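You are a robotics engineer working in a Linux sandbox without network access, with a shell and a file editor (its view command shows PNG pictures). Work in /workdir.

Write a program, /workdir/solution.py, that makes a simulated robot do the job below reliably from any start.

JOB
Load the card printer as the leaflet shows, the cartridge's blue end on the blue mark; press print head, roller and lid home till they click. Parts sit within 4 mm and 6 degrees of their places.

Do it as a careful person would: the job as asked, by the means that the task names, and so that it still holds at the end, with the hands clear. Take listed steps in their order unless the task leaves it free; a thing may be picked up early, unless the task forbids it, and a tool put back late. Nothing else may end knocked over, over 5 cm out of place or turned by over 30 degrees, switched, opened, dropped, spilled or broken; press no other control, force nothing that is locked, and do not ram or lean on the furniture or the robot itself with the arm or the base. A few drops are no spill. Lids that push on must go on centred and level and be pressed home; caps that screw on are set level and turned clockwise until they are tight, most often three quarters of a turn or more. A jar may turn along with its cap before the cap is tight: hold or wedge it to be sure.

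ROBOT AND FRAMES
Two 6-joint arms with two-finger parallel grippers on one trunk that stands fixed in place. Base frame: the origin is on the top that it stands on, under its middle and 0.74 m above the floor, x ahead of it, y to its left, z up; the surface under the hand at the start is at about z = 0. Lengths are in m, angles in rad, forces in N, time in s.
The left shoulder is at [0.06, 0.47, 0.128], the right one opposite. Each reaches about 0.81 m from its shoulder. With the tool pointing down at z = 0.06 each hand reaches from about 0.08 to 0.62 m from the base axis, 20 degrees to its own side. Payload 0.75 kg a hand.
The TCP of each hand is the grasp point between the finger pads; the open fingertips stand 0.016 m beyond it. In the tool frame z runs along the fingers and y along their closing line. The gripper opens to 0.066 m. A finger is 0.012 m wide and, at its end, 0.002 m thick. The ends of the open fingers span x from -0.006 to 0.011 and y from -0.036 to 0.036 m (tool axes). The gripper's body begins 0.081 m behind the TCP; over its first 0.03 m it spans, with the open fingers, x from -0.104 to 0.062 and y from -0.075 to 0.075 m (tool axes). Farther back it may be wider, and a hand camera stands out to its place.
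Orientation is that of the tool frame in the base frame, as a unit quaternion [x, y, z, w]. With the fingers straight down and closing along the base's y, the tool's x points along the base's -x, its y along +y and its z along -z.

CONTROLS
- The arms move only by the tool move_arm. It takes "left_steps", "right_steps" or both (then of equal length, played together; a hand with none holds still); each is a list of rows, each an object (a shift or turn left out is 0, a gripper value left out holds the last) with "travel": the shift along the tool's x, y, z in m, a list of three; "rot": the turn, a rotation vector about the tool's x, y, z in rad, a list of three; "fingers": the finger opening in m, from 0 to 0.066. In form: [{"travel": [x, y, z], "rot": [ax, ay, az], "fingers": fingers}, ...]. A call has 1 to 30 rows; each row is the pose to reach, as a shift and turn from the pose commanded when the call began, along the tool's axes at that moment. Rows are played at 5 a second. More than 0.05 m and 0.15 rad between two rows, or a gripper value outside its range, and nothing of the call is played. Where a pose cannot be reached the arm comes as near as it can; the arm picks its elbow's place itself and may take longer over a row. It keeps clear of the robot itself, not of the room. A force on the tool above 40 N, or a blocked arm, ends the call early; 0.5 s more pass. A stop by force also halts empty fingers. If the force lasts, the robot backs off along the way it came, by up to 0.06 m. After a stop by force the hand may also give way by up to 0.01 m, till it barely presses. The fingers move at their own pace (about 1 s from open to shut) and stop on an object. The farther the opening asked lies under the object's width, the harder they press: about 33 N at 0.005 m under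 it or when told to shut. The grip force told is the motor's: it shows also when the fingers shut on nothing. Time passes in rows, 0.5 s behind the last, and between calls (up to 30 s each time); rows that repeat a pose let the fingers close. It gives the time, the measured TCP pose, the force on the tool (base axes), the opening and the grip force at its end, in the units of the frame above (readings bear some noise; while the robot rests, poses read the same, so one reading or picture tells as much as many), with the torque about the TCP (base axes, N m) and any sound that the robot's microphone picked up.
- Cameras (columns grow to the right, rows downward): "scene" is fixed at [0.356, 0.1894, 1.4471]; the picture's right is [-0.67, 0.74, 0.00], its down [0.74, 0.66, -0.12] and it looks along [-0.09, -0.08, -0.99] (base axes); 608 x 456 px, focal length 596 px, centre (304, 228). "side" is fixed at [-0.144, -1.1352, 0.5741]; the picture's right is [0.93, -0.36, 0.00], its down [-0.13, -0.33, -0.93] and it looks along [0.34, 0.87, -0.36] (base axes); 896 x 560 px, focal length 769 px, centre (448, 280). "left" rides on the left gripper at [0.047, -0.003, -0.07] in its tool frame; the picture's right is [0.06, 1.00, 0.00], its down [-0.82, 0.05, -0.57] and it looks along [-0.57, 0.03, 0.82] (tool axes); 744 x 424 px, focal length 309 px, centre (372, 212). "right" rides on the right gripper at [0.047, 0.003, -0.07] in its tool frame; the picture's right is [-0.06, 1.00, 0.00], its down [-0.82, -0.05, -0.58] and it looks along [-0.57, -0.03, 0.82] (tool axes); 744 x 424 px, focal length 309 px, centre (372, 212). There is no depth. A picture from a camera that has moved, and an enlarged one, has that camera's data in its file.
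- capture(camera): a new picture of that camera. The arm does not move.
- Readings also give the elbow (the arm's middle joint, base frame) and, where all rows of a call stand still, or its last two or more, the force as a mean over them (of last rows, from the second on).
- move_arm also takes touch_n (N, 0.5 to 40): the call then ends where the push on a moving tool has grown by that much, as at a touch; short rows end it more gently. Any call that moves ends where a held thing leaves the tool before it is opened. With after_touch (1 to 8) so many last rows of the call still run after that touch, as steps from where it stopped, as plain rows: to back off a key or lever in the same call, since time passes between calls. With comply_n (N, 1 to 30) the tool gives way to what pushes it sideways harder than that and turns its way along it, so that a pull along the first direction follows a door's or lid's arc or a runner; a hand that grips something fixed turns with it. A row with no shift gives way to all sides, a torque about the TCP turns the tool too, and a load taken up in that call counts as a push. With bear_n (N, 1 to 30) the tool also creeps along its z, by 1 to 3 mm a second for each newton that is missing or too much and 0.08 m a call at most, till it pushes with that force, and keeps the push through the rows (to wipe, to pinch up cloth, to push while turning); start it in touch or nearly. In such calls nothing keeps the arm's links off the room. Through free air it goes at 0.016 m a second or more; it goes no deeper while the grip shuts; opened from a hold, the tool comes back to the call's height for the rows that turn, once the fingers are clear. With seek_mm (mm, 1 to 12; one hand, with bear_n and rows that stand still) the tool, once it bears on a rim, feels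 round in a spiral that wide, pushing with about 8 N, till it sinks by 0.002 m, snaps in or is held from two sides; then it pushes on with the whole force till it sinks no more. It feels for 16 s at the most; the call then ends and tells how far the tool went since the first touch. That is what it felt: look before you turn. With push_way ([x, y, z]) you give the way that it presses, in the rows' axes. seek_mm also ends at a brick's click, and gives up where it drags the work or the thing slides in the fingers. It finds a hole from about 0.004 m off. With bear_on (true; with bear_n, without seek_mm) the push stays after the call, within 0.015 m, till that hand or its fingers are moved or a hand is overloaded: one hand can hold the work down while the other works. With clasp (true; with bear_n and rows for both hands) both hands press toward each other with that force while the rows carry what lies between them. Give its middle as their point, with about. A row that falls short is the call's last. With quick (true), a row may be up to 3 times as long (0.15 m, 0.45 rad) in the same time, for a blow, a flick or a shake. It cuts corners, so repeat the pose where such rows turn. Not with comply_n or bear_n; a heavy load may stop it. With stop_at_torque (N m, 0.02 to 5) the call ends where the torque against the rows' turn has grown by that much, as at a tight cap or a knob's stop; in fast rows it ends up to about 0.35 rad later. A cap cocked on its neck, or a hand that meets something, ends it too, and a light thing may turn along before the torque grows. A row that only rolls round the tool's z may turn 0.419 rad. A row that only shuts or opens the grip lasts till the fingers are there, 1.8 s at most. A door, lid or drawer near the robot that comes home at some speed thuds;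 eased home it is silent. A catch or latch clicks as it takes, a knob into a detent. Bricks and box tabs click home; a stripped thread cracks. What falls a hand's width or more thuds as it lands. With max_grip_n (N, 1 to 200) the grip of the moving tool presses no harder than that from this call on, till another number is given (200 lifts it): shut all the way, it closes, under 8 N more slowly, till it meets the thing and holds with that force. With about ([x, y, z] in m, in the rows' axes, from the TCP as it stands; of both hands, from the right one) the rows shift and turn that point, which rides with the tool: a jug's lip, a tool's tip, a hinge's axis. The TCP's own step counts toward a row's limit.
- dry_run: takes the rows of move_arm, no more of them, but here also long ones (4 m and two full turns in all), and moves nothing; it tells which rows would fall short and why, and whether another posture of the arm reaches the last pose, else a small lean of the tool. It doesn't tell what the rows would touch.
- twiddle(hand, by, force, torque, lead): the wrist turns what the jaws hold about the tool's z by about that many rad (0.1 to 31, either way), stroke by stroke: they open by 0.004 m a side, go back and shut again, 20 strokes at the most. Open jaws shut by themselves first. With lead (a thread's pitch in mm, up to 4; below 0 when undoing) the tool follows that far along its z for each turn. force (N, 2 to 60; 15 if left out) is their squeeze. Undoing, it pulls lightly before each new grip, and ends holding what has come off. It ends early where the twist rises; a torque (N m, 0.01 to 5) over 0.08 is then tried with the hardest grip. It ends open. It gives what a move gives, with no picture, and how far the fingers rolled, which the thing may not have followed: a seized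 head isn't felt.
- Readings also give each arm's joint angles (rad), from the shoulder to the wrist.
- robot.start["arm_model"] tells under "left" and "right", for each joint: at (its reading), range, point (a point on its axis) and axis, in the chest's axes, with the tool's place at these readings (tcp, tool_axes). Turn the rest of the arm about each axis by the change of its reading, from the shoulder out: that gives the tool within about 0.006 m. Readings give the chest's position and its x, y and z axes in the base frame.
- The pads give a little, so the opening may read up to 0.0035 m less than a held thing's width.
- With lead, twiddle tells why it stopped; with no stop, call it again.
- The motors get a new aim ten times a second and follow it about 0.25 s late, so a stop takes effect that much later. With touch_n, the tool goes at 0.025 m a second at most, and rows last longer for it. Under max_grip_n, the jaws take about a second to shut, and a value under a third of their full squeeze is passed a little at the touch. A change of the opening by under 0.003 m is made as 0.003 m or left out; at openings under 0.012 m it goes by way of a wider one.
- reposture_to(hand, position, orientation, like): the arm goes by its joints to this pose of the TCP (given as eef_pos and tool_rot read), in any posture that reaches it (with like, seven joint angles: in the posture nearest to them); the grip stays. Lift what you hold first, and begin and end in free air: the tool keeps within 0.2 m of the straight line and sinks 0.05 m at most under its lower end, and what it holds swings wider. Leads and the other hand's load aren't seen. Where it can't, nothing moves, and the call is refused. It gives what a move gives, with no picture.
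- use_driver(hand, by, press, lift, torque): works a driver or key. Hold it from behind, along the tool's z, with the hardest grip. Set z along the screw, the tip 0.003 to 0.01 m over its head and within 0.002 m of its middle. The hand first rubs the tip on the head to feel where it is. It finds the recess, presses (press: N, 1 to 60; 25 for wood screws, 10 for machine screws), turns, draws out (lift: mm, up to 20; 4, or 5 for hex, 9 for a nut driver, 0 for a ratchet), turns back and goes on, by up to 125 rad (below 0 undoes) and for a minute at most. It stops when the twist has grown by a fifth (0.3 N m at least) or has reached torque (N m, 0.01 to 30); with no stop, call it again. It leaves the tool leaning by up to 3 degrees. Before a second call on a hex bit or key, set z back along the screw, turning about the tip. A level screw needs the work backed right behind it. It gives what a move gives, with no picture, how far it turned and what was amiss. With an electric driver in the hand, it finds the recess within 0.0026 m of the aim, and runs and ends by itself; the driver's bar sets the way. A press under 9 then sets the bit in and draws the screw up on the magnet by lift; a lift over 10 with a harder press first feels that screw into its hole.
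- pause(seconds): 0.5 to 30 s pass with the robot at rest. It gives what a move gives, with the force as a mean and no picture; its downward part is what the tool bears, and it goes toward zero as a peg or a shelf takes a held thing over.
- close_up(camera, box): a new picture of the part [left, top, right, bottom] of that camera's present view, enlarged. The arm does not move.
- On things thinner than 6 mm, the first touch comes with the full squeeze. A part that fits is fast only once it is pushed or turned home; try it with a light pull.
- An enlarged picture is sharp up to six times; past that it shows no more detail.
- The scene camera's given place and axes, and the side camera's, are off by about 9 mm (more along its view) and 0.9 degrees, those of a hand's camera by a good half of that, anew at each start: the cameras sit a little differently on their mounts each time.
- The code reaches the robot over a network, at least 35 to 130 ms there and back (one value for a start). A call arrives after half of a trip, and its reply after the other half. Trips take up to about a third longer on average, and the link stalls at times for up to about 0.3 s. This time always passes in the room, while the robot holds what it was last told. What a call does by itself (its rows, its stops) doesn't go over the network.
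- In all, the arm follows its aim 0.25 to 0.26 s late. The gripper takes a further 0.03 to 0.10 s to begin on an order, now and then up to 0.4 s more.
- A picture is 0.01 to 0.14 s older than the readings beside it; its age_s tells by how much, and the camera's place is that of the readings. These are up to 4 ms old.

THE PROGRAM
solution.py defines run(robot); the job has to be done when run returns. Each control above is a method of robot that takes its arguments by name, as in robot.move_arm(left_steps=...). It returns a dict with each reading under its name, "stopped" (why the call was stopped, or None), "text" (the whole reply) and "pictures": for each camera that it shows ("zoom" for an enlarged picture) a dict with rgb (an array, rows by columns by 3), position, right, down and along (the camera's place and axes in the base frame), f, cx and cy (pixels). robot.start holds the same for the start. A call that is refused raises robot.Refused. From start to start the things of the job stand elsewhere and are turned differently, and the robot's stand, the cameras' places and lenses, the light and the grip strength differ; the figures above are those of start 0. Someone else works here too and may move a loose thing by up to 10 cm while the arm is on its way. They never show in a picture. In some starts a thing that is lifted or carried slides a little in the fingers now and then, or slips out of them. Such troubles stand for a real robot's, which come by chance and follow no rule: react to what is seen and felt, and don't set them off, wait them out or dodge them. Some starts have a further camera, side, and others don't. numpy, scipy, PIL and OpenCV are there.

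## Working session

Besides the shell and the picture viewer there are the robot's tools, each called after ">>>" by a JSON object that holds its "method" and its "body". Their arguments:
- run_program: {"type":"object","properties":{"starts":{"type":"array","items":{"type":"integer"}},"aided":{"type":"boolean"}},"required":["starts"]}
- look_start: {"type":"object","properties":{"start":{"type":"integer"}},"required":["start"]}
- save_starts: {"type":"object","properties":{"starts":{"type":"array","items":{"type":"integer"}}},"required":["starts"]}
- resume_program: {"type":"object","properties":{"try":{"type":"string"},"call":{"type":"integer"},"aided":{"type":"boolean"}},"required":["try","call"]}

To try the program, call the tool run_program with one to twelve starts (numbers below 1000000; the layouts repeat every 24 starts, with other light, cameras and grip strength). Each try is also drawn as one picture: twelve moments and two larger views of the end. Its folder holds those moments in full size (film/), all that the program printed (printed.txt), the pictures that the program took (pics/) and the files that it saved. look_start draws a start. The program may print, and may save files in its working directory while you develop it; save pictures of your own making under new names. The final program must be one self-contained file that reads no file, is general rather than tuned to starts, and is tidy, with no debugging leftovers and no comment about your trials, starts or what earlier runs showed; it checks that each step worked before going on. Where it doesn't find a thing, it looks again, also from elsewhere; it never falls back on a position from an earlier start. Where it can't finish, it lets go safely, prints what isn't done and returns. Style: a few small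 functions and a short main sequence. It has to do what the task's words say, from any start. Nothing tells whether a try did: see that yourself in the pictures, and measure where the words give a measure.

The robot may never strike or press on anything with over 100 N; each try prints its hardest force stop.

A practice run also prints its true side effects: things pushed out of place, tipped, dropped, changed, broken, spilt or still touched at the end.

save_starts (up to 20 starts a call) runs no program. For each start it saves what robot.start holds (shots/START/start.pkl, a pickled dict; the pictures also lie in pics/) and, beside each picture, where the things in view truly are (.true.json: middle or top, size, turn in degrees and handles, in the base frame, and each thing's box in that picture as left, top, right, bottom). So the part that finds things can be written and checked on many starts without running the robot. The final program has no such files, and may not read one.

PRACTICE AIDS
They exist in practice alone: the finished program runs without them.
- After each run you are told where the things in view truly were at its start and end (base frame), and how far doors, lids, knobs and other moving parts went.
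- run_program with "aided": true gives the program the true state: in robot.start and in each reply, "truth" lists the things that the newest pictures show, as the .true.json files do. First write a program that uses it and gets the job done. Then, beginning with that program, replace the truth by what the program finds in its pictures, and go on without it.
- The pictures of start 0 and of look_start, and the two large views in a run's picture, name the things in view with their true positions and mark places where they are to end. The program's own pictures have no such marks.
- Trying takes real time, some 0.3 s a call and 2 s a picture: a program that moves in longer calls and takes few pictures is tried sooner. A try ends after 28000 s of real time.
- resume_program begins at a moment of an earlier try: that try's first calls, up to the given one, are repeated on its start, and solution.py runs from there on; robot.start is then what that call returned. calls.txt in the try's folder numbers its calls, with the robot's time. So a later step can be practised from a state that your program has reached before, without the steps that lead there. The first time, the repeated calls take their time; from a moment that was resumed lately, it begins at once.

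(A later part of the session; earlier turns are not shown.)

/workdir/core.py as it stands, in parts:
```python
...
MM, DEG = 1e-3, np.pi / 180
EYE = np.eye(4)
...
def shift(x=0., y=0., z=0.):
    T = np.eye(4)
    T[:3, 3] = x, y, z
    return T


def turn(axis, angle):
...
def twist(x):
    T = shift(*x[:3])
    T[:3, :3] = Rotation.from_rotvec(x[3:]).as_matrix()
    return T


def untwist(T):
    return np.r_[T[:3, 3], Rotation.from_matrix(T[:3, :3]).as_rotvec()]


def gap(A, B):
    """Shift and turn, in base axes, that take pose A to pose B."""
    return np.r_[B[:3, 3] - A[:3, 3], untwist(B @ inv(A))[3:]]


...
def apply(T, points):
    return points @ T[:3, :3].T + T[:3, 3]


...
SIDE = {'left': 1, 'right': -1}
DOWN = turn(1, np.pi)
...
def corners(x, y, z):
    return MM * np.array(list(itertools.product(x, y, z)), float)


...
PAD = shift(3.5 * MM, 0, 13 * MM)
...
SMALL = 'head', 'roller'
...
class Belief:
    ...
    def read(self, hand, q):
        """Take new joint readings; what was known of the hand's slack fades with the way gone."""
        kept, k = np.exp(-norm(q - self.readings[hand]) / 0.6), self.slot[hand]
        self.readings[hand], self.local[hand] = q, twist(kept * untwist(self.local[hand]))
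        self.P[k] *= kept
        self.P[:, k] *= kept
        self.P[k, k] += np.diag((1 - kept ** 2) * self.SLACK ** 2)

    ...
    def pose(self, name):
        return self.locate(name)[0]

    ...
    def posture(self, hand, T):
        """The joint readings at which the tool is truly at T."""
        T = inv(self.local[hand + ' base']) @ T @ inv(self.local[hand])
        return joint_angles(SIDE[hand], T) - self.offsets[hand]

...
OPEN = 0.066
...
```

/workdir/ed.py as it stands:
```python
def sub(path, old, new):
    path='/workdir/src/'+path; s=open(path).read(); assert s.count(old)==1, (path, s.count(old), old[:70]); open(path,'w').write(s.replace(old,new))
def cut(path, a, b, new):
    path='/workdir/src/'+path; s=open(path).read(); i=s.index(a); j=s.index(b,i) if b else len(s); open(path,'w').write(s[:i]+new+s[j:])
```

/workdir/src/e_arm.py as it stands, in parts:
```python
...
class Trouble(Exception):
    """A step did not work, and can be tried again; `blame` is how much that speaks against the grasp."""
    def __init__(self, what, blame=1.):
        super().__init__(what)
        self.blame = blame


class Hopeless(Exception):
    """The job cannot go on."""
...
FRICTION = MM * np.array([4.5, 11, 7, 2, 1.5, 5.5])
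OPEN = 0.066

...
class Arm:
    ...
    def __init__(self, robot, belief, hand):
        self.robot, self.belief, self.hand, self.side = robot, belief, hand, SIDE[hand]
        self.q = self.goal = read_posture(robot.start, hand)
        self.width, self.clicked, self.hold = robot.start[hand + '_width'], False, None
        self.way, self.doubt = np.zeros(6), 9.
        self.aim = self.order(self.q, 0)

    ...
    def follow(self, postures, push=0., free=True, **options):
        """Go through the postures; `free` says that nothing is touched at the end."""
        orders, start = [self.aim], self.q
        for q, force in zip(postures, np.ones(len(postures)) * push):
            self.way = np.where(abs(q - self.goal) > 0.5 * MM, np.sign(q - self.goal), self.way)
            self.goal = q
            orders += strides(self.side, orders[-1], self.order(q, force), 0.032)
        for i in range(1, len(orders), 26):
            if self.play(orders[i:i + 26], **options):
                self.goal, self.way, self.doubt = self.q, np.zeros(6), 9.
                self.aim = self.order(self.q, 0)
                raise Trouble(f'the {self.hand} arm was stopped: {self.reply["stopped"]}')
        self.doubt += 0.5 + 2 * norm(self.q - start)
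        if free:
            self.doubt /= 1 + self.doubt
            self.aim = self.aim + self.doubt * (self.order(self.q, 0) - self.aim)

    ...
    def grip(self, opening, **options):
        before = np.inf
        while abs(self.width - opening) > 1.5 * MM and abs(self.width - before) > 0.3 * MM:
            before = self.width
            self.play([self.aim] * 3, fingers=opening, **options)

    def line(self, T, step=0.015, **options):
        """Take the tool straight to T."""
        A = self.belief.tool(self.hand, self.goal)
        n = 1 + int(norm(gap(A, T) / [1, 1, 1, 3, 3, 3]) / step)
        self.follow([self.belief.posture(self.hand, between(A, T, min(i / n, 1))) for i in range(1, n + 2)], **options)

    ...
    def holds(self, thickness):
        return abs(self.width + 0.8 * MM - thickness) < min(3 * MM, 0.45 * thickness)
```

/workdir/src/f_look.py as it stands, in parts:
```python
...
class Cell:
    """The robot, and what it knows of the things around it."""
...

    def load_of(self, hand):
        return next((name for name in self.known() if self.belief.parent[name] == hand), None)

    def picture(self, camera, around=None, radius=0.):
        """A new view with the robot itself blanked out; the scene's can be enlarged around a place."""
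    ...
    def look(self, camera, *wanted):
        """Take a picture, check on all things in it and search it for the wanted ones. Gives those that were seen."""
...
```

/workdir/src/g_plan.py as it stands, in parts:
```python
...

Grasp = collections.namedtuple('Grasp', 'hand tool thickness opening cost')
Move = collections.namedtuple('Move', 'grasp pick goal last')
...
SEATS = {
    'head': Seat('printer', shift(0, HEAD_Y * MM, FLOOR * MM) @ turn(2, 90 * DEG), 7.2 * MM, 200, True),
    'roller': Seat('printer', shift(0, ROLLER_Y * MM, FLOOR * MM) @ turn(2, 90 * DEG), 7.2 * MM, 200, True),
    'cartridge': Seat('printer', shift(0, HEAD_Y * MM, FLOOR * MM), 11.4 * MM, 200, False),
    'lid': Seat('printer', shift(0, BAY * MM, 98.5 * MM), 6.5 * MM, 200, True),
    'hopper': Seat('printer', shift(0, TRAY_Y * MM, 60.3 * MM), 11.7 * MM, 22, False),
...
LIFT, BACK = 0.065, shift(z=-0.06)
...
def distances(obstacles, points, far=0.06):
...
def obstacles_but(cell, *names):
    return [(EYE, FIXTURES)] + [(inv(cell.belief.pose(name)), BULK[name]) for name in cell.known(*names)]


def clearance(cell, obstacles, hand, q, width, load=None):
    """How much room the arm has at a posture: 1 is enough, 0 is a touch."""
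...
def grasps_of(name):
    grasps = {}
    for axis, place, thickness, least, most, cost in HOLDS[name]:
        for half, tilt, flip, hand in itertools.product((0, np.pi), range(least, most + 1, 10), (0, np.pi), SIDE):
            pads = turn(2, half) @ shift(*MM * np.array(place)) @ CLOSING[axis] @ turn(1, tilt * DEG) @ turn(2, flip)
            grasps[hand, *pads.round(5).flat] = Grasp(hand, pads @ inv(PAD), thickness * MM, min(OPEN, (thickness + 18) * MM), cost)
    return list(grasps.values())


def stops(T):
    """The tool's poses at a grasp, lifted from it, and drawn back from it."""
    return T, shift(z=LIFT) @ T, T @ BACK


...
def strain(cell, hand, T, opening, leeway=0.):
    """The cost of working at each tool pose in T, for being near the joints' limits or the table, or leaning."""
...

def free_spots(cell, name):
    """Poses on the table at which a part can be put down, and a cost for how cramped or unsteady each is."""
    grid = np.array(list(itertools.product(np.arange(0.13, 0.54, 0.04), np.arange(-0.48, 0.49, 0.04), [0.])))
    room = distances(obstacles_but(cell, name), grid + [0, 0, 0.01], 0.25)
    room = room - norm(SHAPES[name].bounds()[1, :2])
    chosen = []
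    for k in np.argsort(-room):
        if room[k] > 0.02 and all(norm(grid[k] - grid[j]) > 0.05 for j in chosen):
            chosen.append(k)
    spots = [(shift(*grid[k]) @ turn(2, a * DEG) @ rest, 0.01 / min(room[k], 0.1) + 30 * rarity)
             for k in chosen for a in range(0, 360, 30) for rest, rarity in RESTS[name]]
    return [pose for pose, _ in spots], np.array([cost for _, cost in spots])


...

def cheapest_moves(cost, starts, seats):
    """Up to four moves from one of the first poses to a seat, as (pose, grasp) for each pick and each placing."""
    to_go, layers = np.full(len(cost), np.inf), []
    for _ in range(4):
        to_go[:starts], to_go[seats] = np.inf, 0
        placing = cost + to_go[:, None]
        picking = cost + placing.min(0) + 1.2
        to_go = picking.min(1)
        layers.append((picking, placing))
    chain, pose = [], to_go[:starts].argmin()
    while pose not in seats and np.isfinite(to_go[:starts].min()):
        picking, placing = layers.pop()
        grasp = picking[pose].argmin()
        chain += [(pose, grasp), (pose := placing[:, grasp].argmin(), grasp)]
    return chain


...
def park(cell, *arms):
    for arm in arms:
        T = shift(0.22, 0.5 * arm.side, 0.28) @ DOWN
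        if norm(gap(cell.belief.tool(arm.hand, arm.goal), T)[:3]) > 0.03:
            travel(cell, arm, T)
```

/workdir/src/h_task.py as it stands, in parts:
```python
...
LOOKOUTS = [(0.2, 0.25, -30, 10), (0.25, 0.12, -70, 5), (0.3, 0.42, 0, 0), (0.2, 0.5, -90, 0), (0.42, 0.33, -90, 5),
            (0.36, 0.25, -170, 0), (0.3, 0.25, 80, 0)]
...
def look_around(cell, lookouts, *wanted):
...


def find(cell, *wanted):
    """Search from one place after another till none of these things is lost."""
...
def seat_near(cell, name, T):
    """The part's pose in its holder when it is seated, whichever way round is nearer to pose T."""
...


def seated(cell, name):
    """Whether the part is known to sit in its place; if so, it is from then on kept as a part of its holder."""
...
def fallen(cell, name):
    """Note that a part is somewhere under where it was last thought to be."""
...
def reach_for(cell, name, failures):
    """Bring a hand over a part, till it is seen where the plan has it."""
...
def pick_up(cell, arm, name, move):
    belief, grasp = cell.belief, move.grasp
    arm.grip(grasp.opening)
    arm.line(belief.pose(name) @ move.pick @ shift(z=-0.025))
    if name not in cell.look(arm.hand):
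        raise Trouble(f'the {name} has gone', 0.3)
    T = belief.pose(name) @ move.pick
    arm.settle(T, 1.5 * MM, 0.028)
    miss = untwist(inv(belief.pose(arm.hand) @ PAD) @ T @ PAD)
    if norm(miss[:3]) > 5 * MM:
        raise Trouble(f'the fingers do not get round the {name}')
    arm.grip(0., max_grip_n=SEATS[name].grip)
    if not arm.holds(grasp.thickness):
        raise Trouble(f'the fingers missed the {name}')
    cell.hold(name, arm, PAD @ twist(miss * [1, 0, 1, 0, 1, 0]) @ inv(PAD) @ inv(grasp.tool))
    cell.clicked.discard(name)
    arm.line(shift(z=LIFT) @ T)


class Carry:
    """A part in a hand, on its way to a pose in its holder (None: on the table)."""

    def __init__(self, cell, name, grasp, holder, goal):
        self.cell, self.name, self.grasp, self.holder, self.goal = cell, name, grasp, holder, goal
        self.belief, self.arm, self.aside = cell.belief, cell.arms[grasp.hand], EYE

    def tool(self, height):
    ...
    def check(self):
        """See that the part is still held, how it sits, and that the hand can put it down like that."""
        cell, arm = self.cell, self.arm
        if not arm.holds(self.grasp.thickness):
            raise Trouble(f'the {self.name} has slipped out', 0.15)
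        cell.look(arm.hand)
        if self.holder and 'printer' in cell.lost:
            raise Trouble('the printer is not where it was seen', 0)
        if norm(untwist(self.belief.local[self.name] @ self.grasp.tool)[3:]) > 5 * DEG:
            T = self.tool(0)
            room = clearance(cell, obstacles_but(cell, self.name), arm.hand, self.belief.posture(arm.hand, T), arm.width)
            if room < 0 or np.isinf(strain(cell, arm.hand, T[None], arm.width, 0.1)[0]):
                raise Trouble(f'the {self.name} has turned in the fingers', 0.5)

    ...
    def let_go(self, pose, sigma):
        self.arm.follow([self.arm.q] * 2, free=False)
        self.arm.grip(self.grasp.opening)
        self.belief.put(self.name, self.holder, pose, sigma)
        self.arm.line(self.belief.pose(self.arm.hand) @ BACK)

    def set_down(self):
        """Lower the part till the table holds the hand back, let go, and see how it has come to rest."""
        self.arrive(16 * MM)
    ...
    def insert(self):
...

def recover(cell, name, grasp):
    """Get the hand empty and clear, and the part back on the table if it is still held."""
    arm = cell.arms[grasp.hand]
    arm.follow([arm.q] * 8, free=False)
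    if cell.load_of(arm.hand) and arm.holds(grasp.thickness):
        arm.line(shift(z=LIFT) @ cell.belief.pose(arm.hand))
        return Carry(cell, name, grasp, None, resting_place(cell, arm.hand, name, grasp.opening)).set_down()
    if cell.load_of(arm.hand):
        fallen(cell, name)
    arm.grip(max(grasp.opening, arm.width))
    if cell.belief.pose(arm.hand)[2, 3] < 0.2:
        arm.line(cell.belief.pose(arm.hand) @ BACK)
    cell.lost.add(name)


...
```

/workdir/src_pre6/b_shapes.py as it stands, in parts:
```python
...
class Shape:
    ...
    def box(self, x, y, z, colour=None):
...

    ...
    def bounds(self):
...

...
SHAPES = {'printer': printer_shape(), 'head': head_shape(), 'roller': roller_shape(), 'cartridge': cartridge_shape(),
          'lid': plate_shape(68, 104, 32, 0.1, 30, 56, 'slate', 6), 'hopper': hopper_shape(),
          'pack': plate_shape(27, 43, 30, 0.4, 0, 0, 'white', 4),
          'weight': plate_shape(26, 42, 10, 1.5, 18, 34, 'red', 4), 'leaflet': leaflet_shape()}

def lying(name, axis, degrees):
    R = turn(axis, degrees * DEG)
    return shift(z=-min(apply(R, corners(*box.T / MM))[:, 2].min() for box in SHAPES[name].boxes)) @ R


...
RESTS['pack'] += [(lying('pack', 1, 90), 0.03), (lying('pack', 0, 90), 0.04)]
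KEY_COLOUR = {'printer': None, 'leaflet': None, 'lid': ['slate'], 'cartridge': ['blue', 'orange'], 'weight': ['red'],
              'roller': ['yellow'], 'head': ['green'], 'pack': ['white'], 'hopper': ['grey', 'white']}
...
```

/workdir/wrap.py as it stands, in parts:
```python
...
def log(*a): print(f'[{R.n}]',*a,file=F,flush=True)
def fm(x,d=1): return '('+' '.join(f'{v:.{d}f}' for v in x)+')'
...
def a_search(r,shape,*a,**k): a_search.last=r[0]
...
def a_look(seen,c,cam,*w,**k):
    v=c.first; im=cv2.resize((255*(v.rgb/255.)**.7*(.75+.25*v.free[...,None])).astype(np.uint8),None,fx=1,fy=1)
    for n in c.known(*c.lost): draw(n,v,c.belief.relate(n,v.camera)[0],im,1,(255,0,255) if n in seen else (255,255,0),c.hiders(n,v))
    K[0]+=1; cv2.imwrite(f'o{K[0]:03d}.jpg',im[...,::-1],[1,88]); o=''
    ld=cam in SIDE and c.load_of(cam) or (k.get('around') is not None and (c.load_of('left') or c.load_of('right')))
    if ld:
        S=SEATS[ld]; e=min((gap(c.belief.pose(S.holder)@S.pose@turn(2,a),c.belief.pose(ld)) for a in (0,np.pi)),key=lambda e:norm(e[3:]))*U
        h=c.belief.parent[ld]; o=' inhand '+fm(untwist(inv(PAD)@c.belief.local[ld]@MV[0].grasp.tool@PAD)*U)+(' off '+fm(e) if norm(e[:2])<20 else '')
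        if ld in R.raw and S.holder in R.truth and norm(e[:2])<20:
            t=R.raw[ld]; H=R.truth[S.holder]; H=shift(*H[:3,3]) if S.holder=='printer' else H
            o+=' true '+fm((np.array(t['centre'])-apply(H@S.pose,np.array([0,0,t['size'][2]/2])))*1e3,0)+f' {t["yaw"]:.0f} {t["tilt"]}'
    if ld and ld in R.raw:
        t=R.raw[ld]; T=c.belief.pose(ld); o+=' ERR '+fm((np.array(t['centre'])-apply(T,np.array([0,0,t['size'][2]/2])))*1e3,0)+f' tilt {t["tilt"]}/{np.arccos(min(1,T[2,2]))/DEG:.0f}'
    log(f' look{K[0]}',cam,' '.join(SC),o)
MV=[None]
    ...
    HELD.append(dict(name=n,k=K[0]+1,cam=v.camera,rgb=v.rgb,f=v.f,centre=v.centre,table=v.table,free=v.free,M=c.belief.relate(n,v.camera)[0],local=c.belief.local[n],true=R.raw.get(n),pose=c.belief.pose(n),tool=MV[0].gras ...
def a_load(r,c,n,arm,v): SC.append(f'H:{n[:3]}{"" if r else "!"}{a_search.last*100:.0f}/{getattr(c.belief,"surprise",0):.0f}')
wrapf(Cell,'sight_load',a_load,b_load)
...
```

```bash
cd /workdir && cat > e1.py <<'EOF'
from ed import *
cut('g_plan.py',"def free_spots","def cheapest_moves",'''def free_spots(cell, name, rests):
    """Poses on the table at which a part can be put down, and a cost for how cramped, far off or unsteady each is."""
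    grid = np.array(list(itertools.product(np.arange(0.13, 0.54, 0.04), np.arange(-0.48, 0.49, 0.04), [0.])))
    room = distances(obstacles_but(cell, name), grid + [0, 0, 0.01], 0.25) - norm(SHAPES[name].bounds()[1, :2])
    cost = 0.01 / room.clip(0.001, 0.1) + 0.4 * norm(grid - cell.belief.pose(name)[:3, 3], axis=1)
    chosen = []
    for k in np.argsort(-room):
        if room[k] > 0.02 and all(norm(grid[k] - grid[j]) > 0.05 for j in chosen):
            chosen.append(k)
    spots = [(shift(*grid[k]) @ turn(2, a * DEG) @ rest, cost[k] + 30 * rarity)
             for k in chosen for a in range(0, 360, 30) for rest, rarity in rests]
    return [pose for pose, _ in spots], np.array([cost for _, cost in spots])


def resting_place(cell, hand, name, opening):
    """Where the part in this hand is best put down; at worst it goes down as it hangs."""
    local, obstacles = cell.belief.local[name], obstacles_but(cell, name)
    spots, cost = free_spots(cell, name, RESTS[name] + [(lying(name, twist(untwist(DOWN @ local) * [0, 0, 0, 1, 1, 1])), 0.2)])
    tools = spots @ inv(local)
    cost += strain(cell, hand, tools, opening) + 1.5 * norm(tools[:, :3, 3] - cell.belief.pose(hand)[:3, 3], axis=1)
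    for k in np.argsort(cost)[:np.isfinite(cost).sum()]:
        if all(clearance(cell, obstacles, hand, cell.belief.posture(hand, T), opening) > 0.6 for T in stops(tools[k])):
            return spots[k]
    raise Hopeless(f'there is no room for the {name}')


''')
sub('g_plan.py',"free_spots(cell, name)\n","free_spots(cell, name, RESTS[name])\n")
cut('b_shapes.py',"def lying","KEY_COLOUR =",'''def lying(name, R):
    return shift(z=-min(apply(R, corners(*box.T / MM))[:, 2].min() for box in SHAPES[name].boxes)) @ R


# The ways in which a thing may lie other than upright: the axis it is turned about, how far, and how rare that is.
TIPPED = {'head': [(1, 90, 0), (1, 107, 0.04)], 'roller': [(1, 90, 0), (1, 101, 0.05), (0, 90, 0.04)],
          'cartridge': [(1, 90, 0.04), (1, -90, 0.04)], 'pack': [(1, 90, 0.03), (0, 90, 0.04)]}
RESTS = {name: [(EYE, 0)] + [(lying(name, turn(axis, a * DEG)), rarity) for axis, a, rarity in TIPPED.get(name, [])]
         for name in SHAPES} | {'leaflet': [(shift(z=0.133) @ turn(1, -60 * DEG), 0)]}
''')
cut('h_task.py',"def recover",None,'''def recover(cell, arm):
    """Get the hand empty and clear, and its part back on the table if it is still held."""
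    name, grasp = cell.load_of(arm.hand), arm.grasp
    arm.follow([arm.q] * 8, free=False)
    if name and arm.holds(grasp.thickness):
        arm.line(shift(z=LIFT) @ cell.belief.pose(arm.hand))
        Carry(cell, name, arm, None, resting_place(cell, arm.hand, name, grasp.opening)).set_down()
    else:
        if name:
            fallen(cell, name)
        arm.grip(max(grasp.opening, arm.width))
        if cell.belief.pose(arm.hand)[2, 3] < 0.2:
            arm.line(cell.belief.pose(arm.hand) @ BACK)
    arm.grasp = None


def load(cell, name):
    """Move a part, and move it again, till it is seen in its place."""
    failures = []
    for _ in range(25):
        try:
            for arm in cell.busy():
                recover(cell, arm)
            if seated(cell, name):
                return
            arm, move = reach_for(cell, name, failures)
            if seated(cell, name):
                return
            pick_up(cell, arm, name, move)
            if move.last:
                Carry(cell, name, arm, SEATS[name].holder, seat_near(cell, name, move.goal)).insert()
            else:
                Carry(cell, name, arm, None, move.goal).set_down()
        except Trouble as trouble:
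            failures += [(arm.grasp, trouble.blame) for arm in cell.busy()]
            cell.lost.add(name)
    raise Hopeless(f'the {name} does not go into its place')


def survey(cell):
    for hand in SIDE:
        cell.picture(hand)
    park(cell, *cell.arms.values())
    cell.look('scene', *SHAPES)
    look_around(cell, LOOKOUTS[:2], *SHAPES)
    find(cell, *SHAPES)


def withdraw(cell):
    """Put down what is still held, and take both hands away."""
    for _ in range(3):
        with contextlib.suppress(Trouble, Hopeless, cell.robot.Refused):
            for arm in cell.busy():
                recover(cell, arm)
            return park(cell, *cell.arms.values())


def run(robot):
    cell, to_load = Cell(robot), list(SEATS)
    try:
        survey(cell)
        while to_load:
            load(cell, to_load[0])
            to_load.pop(0)
    except (Trouble, Hopeless, robot.Refused) as reason:
        print(f'Not loaded: {", ".join(to_load)} ({reason}).')
    withdraw(cell)
''')
sub('h_task.py',"""    def __init__(self, cell, name, grasp, holder, goal):
        self.cell, self.name, self.grasp, self.holder, self.goal = cell, name, grasp, holder, goal
        self.belief, self.arm, self.aside = cell.belief, cell.arms[grasp.hand], EYE
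""","""    def __init__(self, cell, name, arm, holder, goal):
        self.cell, self.name, self.arm, self.holder, self.goal = cell, name, arm, holder, goal
        self.belief, self.grasp, self.aside = cell.belief, arm.grasp, EYE
""")
sub('h_task.py',"""    belief, grasp = cell.belief, move.grasp
    arm.grip(grasp.opening)
""","""    belief, grasp, arm.grasp = cell.belief, move.grasp, move.grasp
    arm.grip(grasp.opening)
""")
sub('h_task.py',"""        self.arm.line(self.belief.pose(self.arm.hand) @ BACK)

""","""        self.arm.line(self.belief.pose(self.arm.hand) @ BACK)
        self.arm.grasp = None

""")
sub('e_arm.py',"self.width, self.clicked, self.hold = robot.start[hand + '_width'], False, None","self.width, self.clicked, self.grasp, self.hold = robot.start[hand + '_width'], False, None, None")
sub('e_arm.py',"""raise Trouble(f'the {self.hand} arm was stopped: {self.reply["stopped"]}')""","""why = self.reply['stopped']
                raise Trouble(f'the {self.hand} arm was stopped: {why}', SLIP if 'left the tool' in why else 1)""")
sub('e_arm.py',"OPEN = 0.066","OPEN, SLIP = 0.066, 0.15")
sub('h_task.py',"has slipped out', 0.15)","has slipped out', SLIP)")
sub('f_look.py',"    def load_of(",'''    def busy(self):
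        return [arm for arm in self.arms.values() if arm.grasp]

    def load_of(''')
sub('h_task.py',"""    cell.clicked.discard(name)
""","""    cell.clicked.discard(name)
    cell.lost.discard(name)
""")
EOF
python3 e1.py && python3 build.py && python3 -c "import core" && grep -n "lost" src/*.py
```

```text
src/f_look.py:33:        self.robot, self.belief, self.lost, self.unsighted = robot, Belief(), set(SHAPES), set(SIDE)
src/f_look.py:84:        return [(SHAPES[other], self.belief.relate(other, view.camera)[0]) for other in self.known(name, *self.lost)]
src/f_look.py:100:        return score > (SURE[name] if name in self.lost else GOOD) and self.belief.learn(name, view.camera, M, information, blur)
src/f_look.py:168:                            axis=0) > 0).all() for other in self.known(name, *self.lost))
src/f_look.py:171:        """Look for lost things anywhere in the view; the best match has the first claim on a place."""
src/f_look.py:179:            if score > SURE[name] and name in self.lost and (raised or not self.taken(name, T)):
src/f_look.py:181:                self.lost.discard(name)
src/f_look.py:183:                    self.lost.add(name)
src/f_look.py:186:        """Whether a thing is seen where it is thought to be; it is lost if it should show clearly and doesn't."""
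src/f_look.py:189:            self.lost.discard(name)
src/f_look.py:192:            self.lost.add(name)
src/f_look.py:200:        astray = [name for name in self.known() if name in self.lost.intersection(wanted, SEATS) and on_table(self.belief.pose(name))]
src/f_look.py:202:        missing = self.lost.intersection(wanted)
src/f_look.py:205:        return (seen | missing) - self.lost
src/h_task.py:22:    """Search from one place after another till none of these things is lost."""
src/h_task.py:23:    if cell.lost.intersection(wanted):
src/h_task.py:27:        if cell.lost.intersection(wanted):
src/h_task.py:29:    return cell.lost.isdisjoint(wanted)
src/h_task.py:40:    if name in cell.lost or seat.clicks and name not in cell.clicked:
src/h_task.py:56:    cell.lost.add(name)
src/h_task.py:63:            raise Hopeless('nowhere to be seen: ' + ', '.join(cell.lost.intersection(['printer', name])))
src/h_task.py:73:            cell.lost.add(name)
src/h_task.py:95:    cell.lost.discard(name)
src/h_task.py:118:        if self.holder and 'printer' in cell.lost:
src/h_task.py:148:        self.cell.lost.add(self.name)
src/h_task.py:249:            cell.lost.add(name)
```

```bash
cd /workdir && cat > e1.py <<'EOF'
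from ed import *
sub('g_plan.py',"'hand tool thickness opening cost'","'part hand tool thickness opening cost'")
sub('g_plan.py',"grasps[hand, *pads.round(5).flat] = Grasp(hand, pads @ inv(PAD), thickness * MM, min(OPEN, (thickness + 18) * MM), cost)",
 "opening = min(OPEN, (thickness + 18) * MM)\n            grasps[(hand, *pads.round(5).flat)] = Grasp(name, hand, pads @ inv(PAD), thickness * MM, opening, cost)")
sub('h_task.py',"""    def __init__(self, cell, name, arm, holder, goal):
        self.cell, self.name, self.arm, self.holder, self.goal = cell, name, arm, holder, goal
        self.belief, self.grasp, self.aside = cell.belief, arm.grasp, EYE
""","""    def __init__(self, cell, arm, holder, goal):
        self.cell, self.arm, self.holder, self.goal = cell, arm, holder, goal
        self.belief, self.grasp, self.name, self.aside = cell.belief, arm.grasp, arm.grasp.part, EYE
""")
cut('h_task.py',"def recover","def load",'''def recover(cell, arm):
    """Get the hand empty and clear, and its part back on the table if it is still held."""
    grasp, name = arm.grasp, arm.grasp.part
    arm.follow([arm.q] * 8, free=False)
    if cell.load_of(arm.hand) and arm.holds(grasp.thickness):
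        arm.line(shift(z=LIFT) @ cell.belief.pose(arm.hand))
        return Carry(cell, arm, None, resting_place(cell, arm.hand, name, grasp.opening)).set_down()
    if cell.load_of(arm.hand):
        fallen(cell, name)
    cell.lost.add(name)
    arm.grip(max(grasp.opening, arm.width))
    if cell.belief.pose(arm.hand)[2, 3] < 0.2:
        arm.line(cell.belief.pose(arm.hand) @ BACK)
    arm.grasp = None


''')
sub('h_task.py',"Carry(cell, name, arm, SEATS","Carry(cell, arm, SEATS")
sub('h_task.py',"Carry(cell, name, arm, None, move.goal)","Carry(cell, arm, None, move.goal)")
sub('h_task.py',"""cell.busy()]
            cell.lost.add(name)
""","""cell.busy()]
""")
sub('h_task.py',"""    cell.lost.discard(name)
""","")
sub('h_task.py',"""            cell.lost.add(name)
        elif (abs(gap(planned""","""            cell.lost.add(name)
            failures.append((move.grasp, 0.3))
        elif (abs(gap(planned""")
EOF
python3 e1.py && python3 build.py && python3 -c "import core" && python3 - <<'EOF'
s=open('wrap.py').read()
s=s.replace("""SC.append(f'H:{n[:3]}{"" if r else "!"}{a_search.last*100:.0f}/{getattr(c.belief,"surprise",0):.0f}')""","""SC.append(f'H:{n[:3]}'+('' if n in SMALL else f'{a_search.last*100:.0f}/{getattr(c.belief,"surprise",0):.0f}'))""")
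s=s.replace("""    ld=cam in SIDE and c.load_of(cam) or (k.get('around') is not None and (c.load_of('left') or c.load_of('right')))""","    ld=cam in SIDE and c.load_of(cam)")
s=s.replace("""    log(f' look{K[0]}',cam,' '.join(SC),o)""","""    for n in w:
        if n in seen and n in R.raw and n in SEATS and len(w)==1:
            t=R.raw[n]; T=c.belief.pose(n); o+=' err '+fm((np.array(t['centre'])-apply(T,np.array([0,0,t['size'][2]/2])))*1e3,0)+f' tilt {t["tilt"]}/{np.arccos(np.clip(T[2,2],-1,1))/DEG:.0f}'
    log(f' look{K[0]}',cam,' '.join(SC),o)""")
open('wrap.py','w').write(s)
EOF
cat solution.py
```

```text
import sys; sys.path.insert(0,'/workdir')
from wrap import run
```

>>> {"method": "run_program", "body": {"starts": [24,25,26,27,28,29], "aided": true}}

```text
start 24: the program ran to its end; ended at 851 s after 413 calls; force stops 0; side effects: none; picture: runs/021_start24/film.png
truly, at the start (base frame, m): ribbon cartridge middle [0.349, 0.266, 0.031], turned -5.0 degrees; card hopper middle [0.162, -0.159, 0.028], turned 96.0 degrees; blank card pack middle [0.255, 0.377, 0.015], turned -41.0 degrees; card weight middle [0.118, 0.225, 0.017], turned 6.0 degrees; print head middle [0.413, 0.098, 0.012], turned -174.0 degrees; cleaning roller middle [0.559, 0.336, 0.01], turned 46.0 degrees; printer lid middle [0.328, -0.341, 0.028], turned -93.0 degrees; card printer middle [0.305, -0.015, 0.053], turned -90.0 degrees; card printer leaflet middle [0.564, 0.01, 0.133], turned -86.0 degrees
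truly, at the end (base frame, m): ribbon cartridge middle [0.305, 0.07, 0.091], turned -90.0 degrees; card hopper middle [0.304, -0.125, 0.088], turned -90.0 degrees; blank card pack middle [0.111, 0.068, 0.027], turned 109.0 degrees; card weight middle [0.118, 0.225, 0.017], turned 6.0 degrees; print head middle [0.305, 0.07, 0.075], turned 90.0 degrees; cleaning roller middle [0.305, -0.018, 0.082], turned 90.0 degrees; printer lid middle [0.305, 0.05, 0.126], turned 90.0 degrees
Not loaded: pack, weight (no hand can move the pack).

start 25: the program ran to its end; ended at 1734 s after 949 calls; force stops 0; side effects: none; picture: runs/021_start25/film.png
truly, at the start (base frame, m): ribbon cartridge middle [0.411, 0.225, 0.031], turned -83.0 degrees; card hopper middle [0.188, -0.2, 0.028], turned 140.0 degrees; blank card pack middle [0.167, 0.267, 0.015], turned 108.0 degrees; card weight middle [0.323, 0.387, 0.017], turned 88.0 degrees; print head middle [0.171, 0.147, 0.012], turned 83.0 degrees; cleaning roller middle [0.184, -0.05, 0.01], turned -40.0 degrees; printer lid middle [0.487, -0.388, 0.028], turned 79.0 degrees; card printer middle [0.355, -0.065, 0.053], turned -90.0 degrees; card printer leaflet middle [0.605, -0.036, 0.133], turned -87.0 degrees
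truly, at the end (base frame, m): ribbon cartridge middle [0.411, 0.225, 0.031], turned -83.0 degrees; card hopper middle [0.188, -0.2, 0.028], turned 140.0 degrees; blank card pack middle [0.167, 0.267, 0.015], turned 108.0 degrees; card weight middle [0.323, 0.387, 0.017], turned 88.0 degrees; print head middle [0.355, 0.02, 0.075], turned 90.0 degrees; cleaning roller middle [0.173, 0.0, 0.022], turned 150.0 degrees; printer lid middle [0.487, -0.388, 0.028], turned 79.0 degrees
Not loaded: roller, cartridge, lid, hopper, pack, weight (the roller does not go into its place).

start 26: the program ran to its end; ended at 581 s after 301 calls; force stops 0; side effects: none; picture: runs/021_start26/film.png
truly, at the start (base frame, m): ribbon cartridge middle [0.417, 0.221, 0.031], turned 7.0 degrees; card hopper middle [0.112, -0.141, 0.028], turned -85.0 degrees; blank card pack middle [0.358, 0.446, 0.015], turned -148.0 degrees; card weight middle [0.615, 0.306, 0.017], turned -121.0 degrees; print head middle [0.31, 0.283, 0.012], turned -173.0 degrees; cleaning roller middle [0.222, 0.247, 0.01], turned 93.0 degrees; printer lid middle [0.402, -0.4, 0.028], turned 98.0 degrees; card printer middle [0.355, -0.015, 0.053], turned -90.0 degrees; card printer leaflet middle [0.612, -0.014, 0.133], turned -92.0 degrees
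truly, at the end (base frame, m): ribbon cartridge middle [0.355, 0.07, 0.091], turned -90.0 degrees; card hopper middle [0.355, -0.126, 0.088], turned 90.0 degrees; blank card pack middle [0.167, -0.002, 0.015], turned 121.0 degrees; card weight middle [0.615, 0.306, 0.017], turned -121.0 degrees; print head middle [0.355, 0.07, 0.075], turned -90.0 degrees; printer lid middle [0.355, 0.05, 0.126], turned -90.0 degrees
Not loaded: pack, weight (no hand can move the pack).

start 27: the program ran to its end; ended at 735 s after 391 calls; force stops 0; side effects: none; picture: runs/021_start27/film.png
truly, at the start (base frame, m): ribbon cartridge middle [0.561, 0.34, 0.031], turned 77.0 degrees; card hopper middle [0.116, -0.07, 0.028], turned 145.0 degrees; blank card pack middle [0.386, 0.304, 0.015], turned -64.0 degrees; card weight middle [0.487, 0.113, 0.017], turned 101.0 degrees; print head middle [0.168, 0.316, 0.012], turned -140.0 degrees; cleaning roller middle [0.599, 0.456, 0.01], turned 99.0 degrees; printer lid middle [0.444, -0.347, 0.028], turned 96.0 degrees; card printer middle [0.355, 0.035, 0.053], turned -90.0 degrees; card printer leaflet middle [0.634, 0.04, 0.133], turned -90.0 degrees
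truly, at the end (base frame, m): ribbon cartridge middle [0.355, 0.12, 0.091], turned -90.0 degrees; card hopper middle [0.355, -0.076, 0.088], turned 90.0 degrees; blank card pack middle [0.354, -0.075, 0.079], turned -90.0 degrees; card weight middle [0.355, -0.077, 0.111], turned -90.0 degrees; print head middle [0.355, 0.12, 0.075], turned -90.0 degrees; printer lid middle [0.355, 0.1, 0.126], turned -90.0 degrees

start 28: the program ran to its end; ended at 918 s after 469 calls; force stops 0; side effects: none; picture: runs/021_start28/film.png
truly, at the start (base frame, m): ribbon cartridge middle [0.535, 0.224, 0.031], turned -109.0 degrees; card hopper middle [0.128, -0.118, 0.028], turned 34.0 degrees; blank card pack middle [0.377, 0.412, 0.015], turned -50.0 degrees; card weight middle [0.262, 0.215, 0.017], turned 5.0 degrees; print head middle [0.167, 0.144, 0.012], turned -135.0 degrees; cleaning roller middle [0.145, 0.018, 0.01], turned -49.0 degrees; printer lid middle [0.388, -0.465, 0.028], turned 109.0 degrees; card printer middle [0.305, -0.065, 0.053], turned -90.0 degrees; card printer leaflet middle [0.545, -0.087, 0.133], turned -89.0 degrees
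truly, at the end (base frame, m): ribbon cartridge middle [0.306, 0.02, 0.091], turned -90.0 degrees; card hopper middle [0.306, -0.176, 0.088], turned 90.0 degrees; blank card pack middle [0.306, -0.176, 0.079], turned -90.0 degrees; card weight middle [0.304, -0.176, 0.111], turned 90.0 degrees; print head middle [0.305, 0.02, 0.075], turned -90.0 degrees; cleaning roller middle [0.305, -0.068, 0.082], turned -90.0 degrees; printer lid middle [0.305, 0.0, 0.126], turned -90.0 degrees

start 29: the program ran to its end; ended at 857 s after 448 calls; force stops 0; side effects: none; picture: runs/021_start29/film.png
truly, at the start (base frame, m): ribbon cartridge middle [0.299, 0.196, 0.031], turned -81.0 degrees; card hopper middle [0.174, -0.165, 0.028], turned -134.0 degrees; blank card pack middle [0.256, 0.334, 0.015], turned 153.0 degrees; card weight middle [0.398, 0.274, 0.017], turned 81.0 degrees; print head middle [0.163, -0.02, 0.012], turned -155.0 degrees; cleaning roller middle [0.179, 0.131, 0.01], turned -60.0 degrees; printer lid middle [0.274, -0.395, 0.028], turned 42.0 degrees; card printer middle [0.355, -0.065, 0.053], turned -90.0 degrees; card printer leaflet middle [0.564, 0.069, 0.133], turned -94.0 degrees
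truly, at the end (base frame, m): ribbon cartridge middle [0.355, 0.019, 0.091], turned -90.0 degrees; card hopper middle [0.355, -0.176, 0.088], turned -90.0 degrees; blank card pack middle [0.354, -0.176, 0.079], turned -90.0 degrees; card weight middle [0.355, -0.175, 0.111], turned 90.0 degrees; print head middle [0.355, 0.02, 0.075], turned 90.0 degrees; cleaning roller middle [0.355, -0.068, 0.082], turned -90.0 degrees; printer lid middle [0.355, 0.0, 0.126], turned -90.0 degrees
```

```bash
cd /workdir && for s in 24 26; do awk '/PLAN pack/{f=1} f' runs/021_start$s/trace.txt | grep -v "touch push 0.0\|  grip [1-9]" | cut -c1-175 | head -70; echo; done
```

```text
[364] PLAN pack left 54  lean 0>0 (0.26 0.38) > (0.13 0.08) t=735.2
[369]  look92 left pac73/1 wei57/2  err (-2 -3 -0) tilt 0/0
[369] PICK_UP
[371]  look93 left pac70/0 
[372]   settle (-0.1 1.0 1.3 0.0 -0.0 0.3) 1 calls
[374]   grip 0 -> 53.6 19.7N
[375] SET_DOWN
[376]  look94 left H:pac54/2 wei61/2  inhand (-1.6 -0.1 0.1 -0.1 -0.5 0.1) ERR (-3 -2 -0) tilt 1/1
[379]  look95 left H:pac49/1 wei63/3  inhand (-1.6 -0.0 0.3 0.0 -0.5 0.2) ERR (0 -1 -1) tilt 1/1
[380]   TEXT stopped in row 5 (left hand): the held thing left the tool; the commanded pose is now the measu []
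[380] TROUBLE in follow : the left arm was stopped: stopped in row 5 (left hand): the held thing left the tool; the commanded pose is now the measured one
[380] RECOVER
[381] FALLEN
[389]  look96 scene pri58/2 lid74/0 hop60/3 wei81/0 lea76/1 ?pac87 ?pac21 ?pac14 pac85/5 
[389] PLAN pack right 54  lean 0>1 (0.13 0.08) > seat t=797.1
[392]  look97 right lid79/4 hop49/3 wei65/1 
[394]  look98 right pac79/0 wei67/1  err (1 -1 0) tilt 0/0
[394] PICK_UP
[396]  look99 right pac73/1 
[399]   settle (0.7 -0.0 0.2 -0.0 -0.2 -0.4) 3 calls
[401]   grip 0 -> 53.6 18.6N
[402] INSERT
[403]  look100 right H:pac51/2  inhand (0.2 -0.0 -1.5 0.1 0.2 0.1) ERR (-0 -2 -0) tilt 1/1
[404]   TEXT stopped in row 5 (right hand): the held thing left the tool; the commanded pose is now the meas ['heard: thud']
[404] TROUBLE in follow : the right arm was stopped: stopped in row 5 (right hand): the held thing left the tool; the commanded pose is now the measured one
[404] RECOVER
[405] FALLEN
[413]  look101 scene pri58/2 lid72/1 hop60/0 wei81/0 lea76/1 ?pac71 ?pac23 ?pac18 ?pac84 pac72/1 
[413] END real 770s
[413]   truth cartridge [0.305, 0.07, 0.091] -90.0 0
[413]   truth hopper [0.304, -0.125, 0.088] -90.0 0
[413]   truth pack [0.111, 0.068, 0.027] 109.0 90
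[413]   truth weight [0.118, 0.225, 0.017] 6.0 0
[413]   truth head [0.305, 0.07, 0.075] 90.0 0
[413]   truth roller [0.305, -0.018, 0.082] 90.0 0
[413]   truth lid [0.305, 0.05, 0.126] 90.0 0

[264] PLAN pack left 54  lean 0>0 (0.36 0.45) > (0.17 -0.00) t=495.8
[269]  look70 left pac90/0  err (-2 -1 -0) tilt 0/0
[269] PICK_UP
[271]  look71 left pac75/2 
[272]   settle (-1.2 -0.4 -0.2 -0.3 0.1 0.1) 1 calls
[274]   grip 0 -> 53.6 17.3N
[275] SET_DOWN
[276]  look72 left H:pac60/1  inhand (-1.9 0.1 -1.3 -0.0 -0.0 0.1) ERR (-2 -1 -1) tilt 0/0
[279]  look73 left H:pac58/1 pri56/4  inhand (-1.9 0.1 -1.3 -0.1 0.0 -0.0) ERR (-4 -1 -1) tilt 0/0
[281]  look74 left H:pac62/1  inhand (-1.9 0.1 -1.3 0.1 0.0 0.1) ERR (-4 -0 -1) tilt 0/0
[284] LET_GO
[288]  look75 left pri60/0 ?pac80 ?pac80 pac84/3  err (8 -19 -28) tilt 0/90
[288] PLAN pack right 30  lean 0>0 (0.17 0.02) > (0.13 -0.20) t=542.8
[294]  look76 right pri61/3 hop59/11 pac!69/39 
[301]  look77 scene pri64/1 lid58/1 hop63/1 wei77/0 lea77/1 ?pac61 ?pac29 ?pac32 ?pac61 pac56/1 
[301] END real 550s
[301]   truth cartridge [0.355, 0.07, 0.091] -90.0 0
[301]   truth hopper [0.355, -0.126, 0.088] 90.0 0
[301]   truth pack [0.167, -0.002, 0.015] 121.0 0
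[301]   truth weight [0.615, 0.306, 0.017] -121.0 0
[301]   truth head [0.355, 0.07, 0.075] -90.0 0
[301]   truth lid [0.355, 0.05, 0.126] -90.0 0
```

```bash
cd /workdir && grep "PLAN\|TROUBLE\|SEATED" runs/021_start25/trace.txt | cut -c1-150 | head -50
```

```text
[27] PLAN head left 29  lean 0>0 (0.17 0.13) > (0.17 0.12) t=47.4
[51] PLAN head left 28  lean 37>20 (0.17 0.12) > (0.17 0.12) t=89.7
[59] TROUBLE in pick_up : the fingers do not get round the head
[64] PLAN head left 28  lean 37>20 (0.17 0.12) > (0.17 0.12) t=124.8
[72] TROUBLE in pick_up : the fingers do not get round the head
[78] PLAN head left 28  lean 17>0 (0.17 0.11) > (0.17 0.12) t=158.9
[102] PLAN head left 28  lean 40>50 (0.17 0.12) > (0.13 0.08) t=196.1
[126] PLAN head left 12  lean 10>10 (0.13 0.08) > seat t=239.9
[135] TROUBLE in pick_up : the head has gone
[141] PLAN head left 28  lean 20>20 (0.04 0.10) > seat t=274.8
[172] SEATED head t=327.2
[172] PLAN roller right 28  lean 0>0 (0.16 -0.04) > (0.13 0.04) t=327.2
[197] PLAN roller right 28  lean 30>60 (0.13 0.04) > (0.29 -0.36) t=376.5
[221] PLAN roller right 28  lean 10>10 (0.29 -0.36) > seat t=426.2
[243] TROUBLE in check : the printer is not where it was seen
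[259] PLAN roller right 28  lean 10>10 (0.17 0.00) > seat t=490.4
[272] TROUBLE in check : the printer is not where it was seen
[287] PLAN roller right 28  lean 10>10 (0.17 0.00) > seat t=536.5
[308] TROUBLE in check : the printer is not where it was seen
[323] PLAN roller right 28  lean 10>10 (0.17 -0.00) > seat t=600.6
[336] TROUBLE in check : the printer is not where it was seen
[351] PLAN roller right 28  lean 10>10 (0.17 0.00) > seat t=645.7
[364] TROUBLE in check : the printer is not where it was seen
[379] PLAN roller right 28  lean 10>10 (0.17 0.00) > seat t=691.1
[392] TROUBLE in check : the printer is not where it was seen
[407] PLAN roller right 28  lean 10>10 (0.17 0.00) > seat t=737.0
[421] TROUBLE in check : the printer is not where it was seen
[436] PLAN roller right 28  lean 10>10 (0.17 -0.00) > seat t=784.7
[450] TROUBLE in check : the printer is not where it was seen
[469] PLAN roller right 28  lean 10>10 (0.17 0.00) > seat t=854.1
[487] TROUBLE in check : the printer is not where it was seen
[503] PLAN roller right 28  lean 10>10 (0.17 -0.00) > seat t=913.8
[516] TROUBLE in check : the printer is not where it was seen
[531] PLAN roller right 28  lean 10>10 (0.17 0.00) > seat t=959.7
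[545] TROUBLE in check : the printer is not where it was seen
[564] PLAN roller right 28  lean 10>10 (0.17 0.00) > seat t=1029.1
[582] TROUBLE in check : the printer is not where it was seen
[598] PLAN roller right 28  lean 10>10 (0.17 0.00) > seat t=1089.5
[611] TROUBLE in check : the printer is not where it was seen
[626] PLAN roller right 28  lean 10>10 (0.17 0.00) > seat t=1134.6
[640] TROUBLE in check : the printer is not where it was seen
[655] PLAN roller right 28  lean 10>10 (0.17 0.00) > seat t=1182.5
[668] TROUBLE in check : the printer is not where it was seen
[687] PLAN roller right 28  lean 10>10 (0.17 0.00) > seat t=1250.1
[705] TROUBLE in check : the printer is not where it was seen
[721] PLAN roller right 28  lean 10>10 (0.17 0.00) > seat t=1310.2
[735] TROUBLE in check : the printer is not where it was seen
[754] PLAN roller right 28  lean 10>10 (0.17 0.00) > seat t=1379.4
[772] TROUBLE in check : the printer is not where it was seen
[788] PLAN roller right 28  lean 10>10 (0.17 0.00) > seat t=1439.5
```

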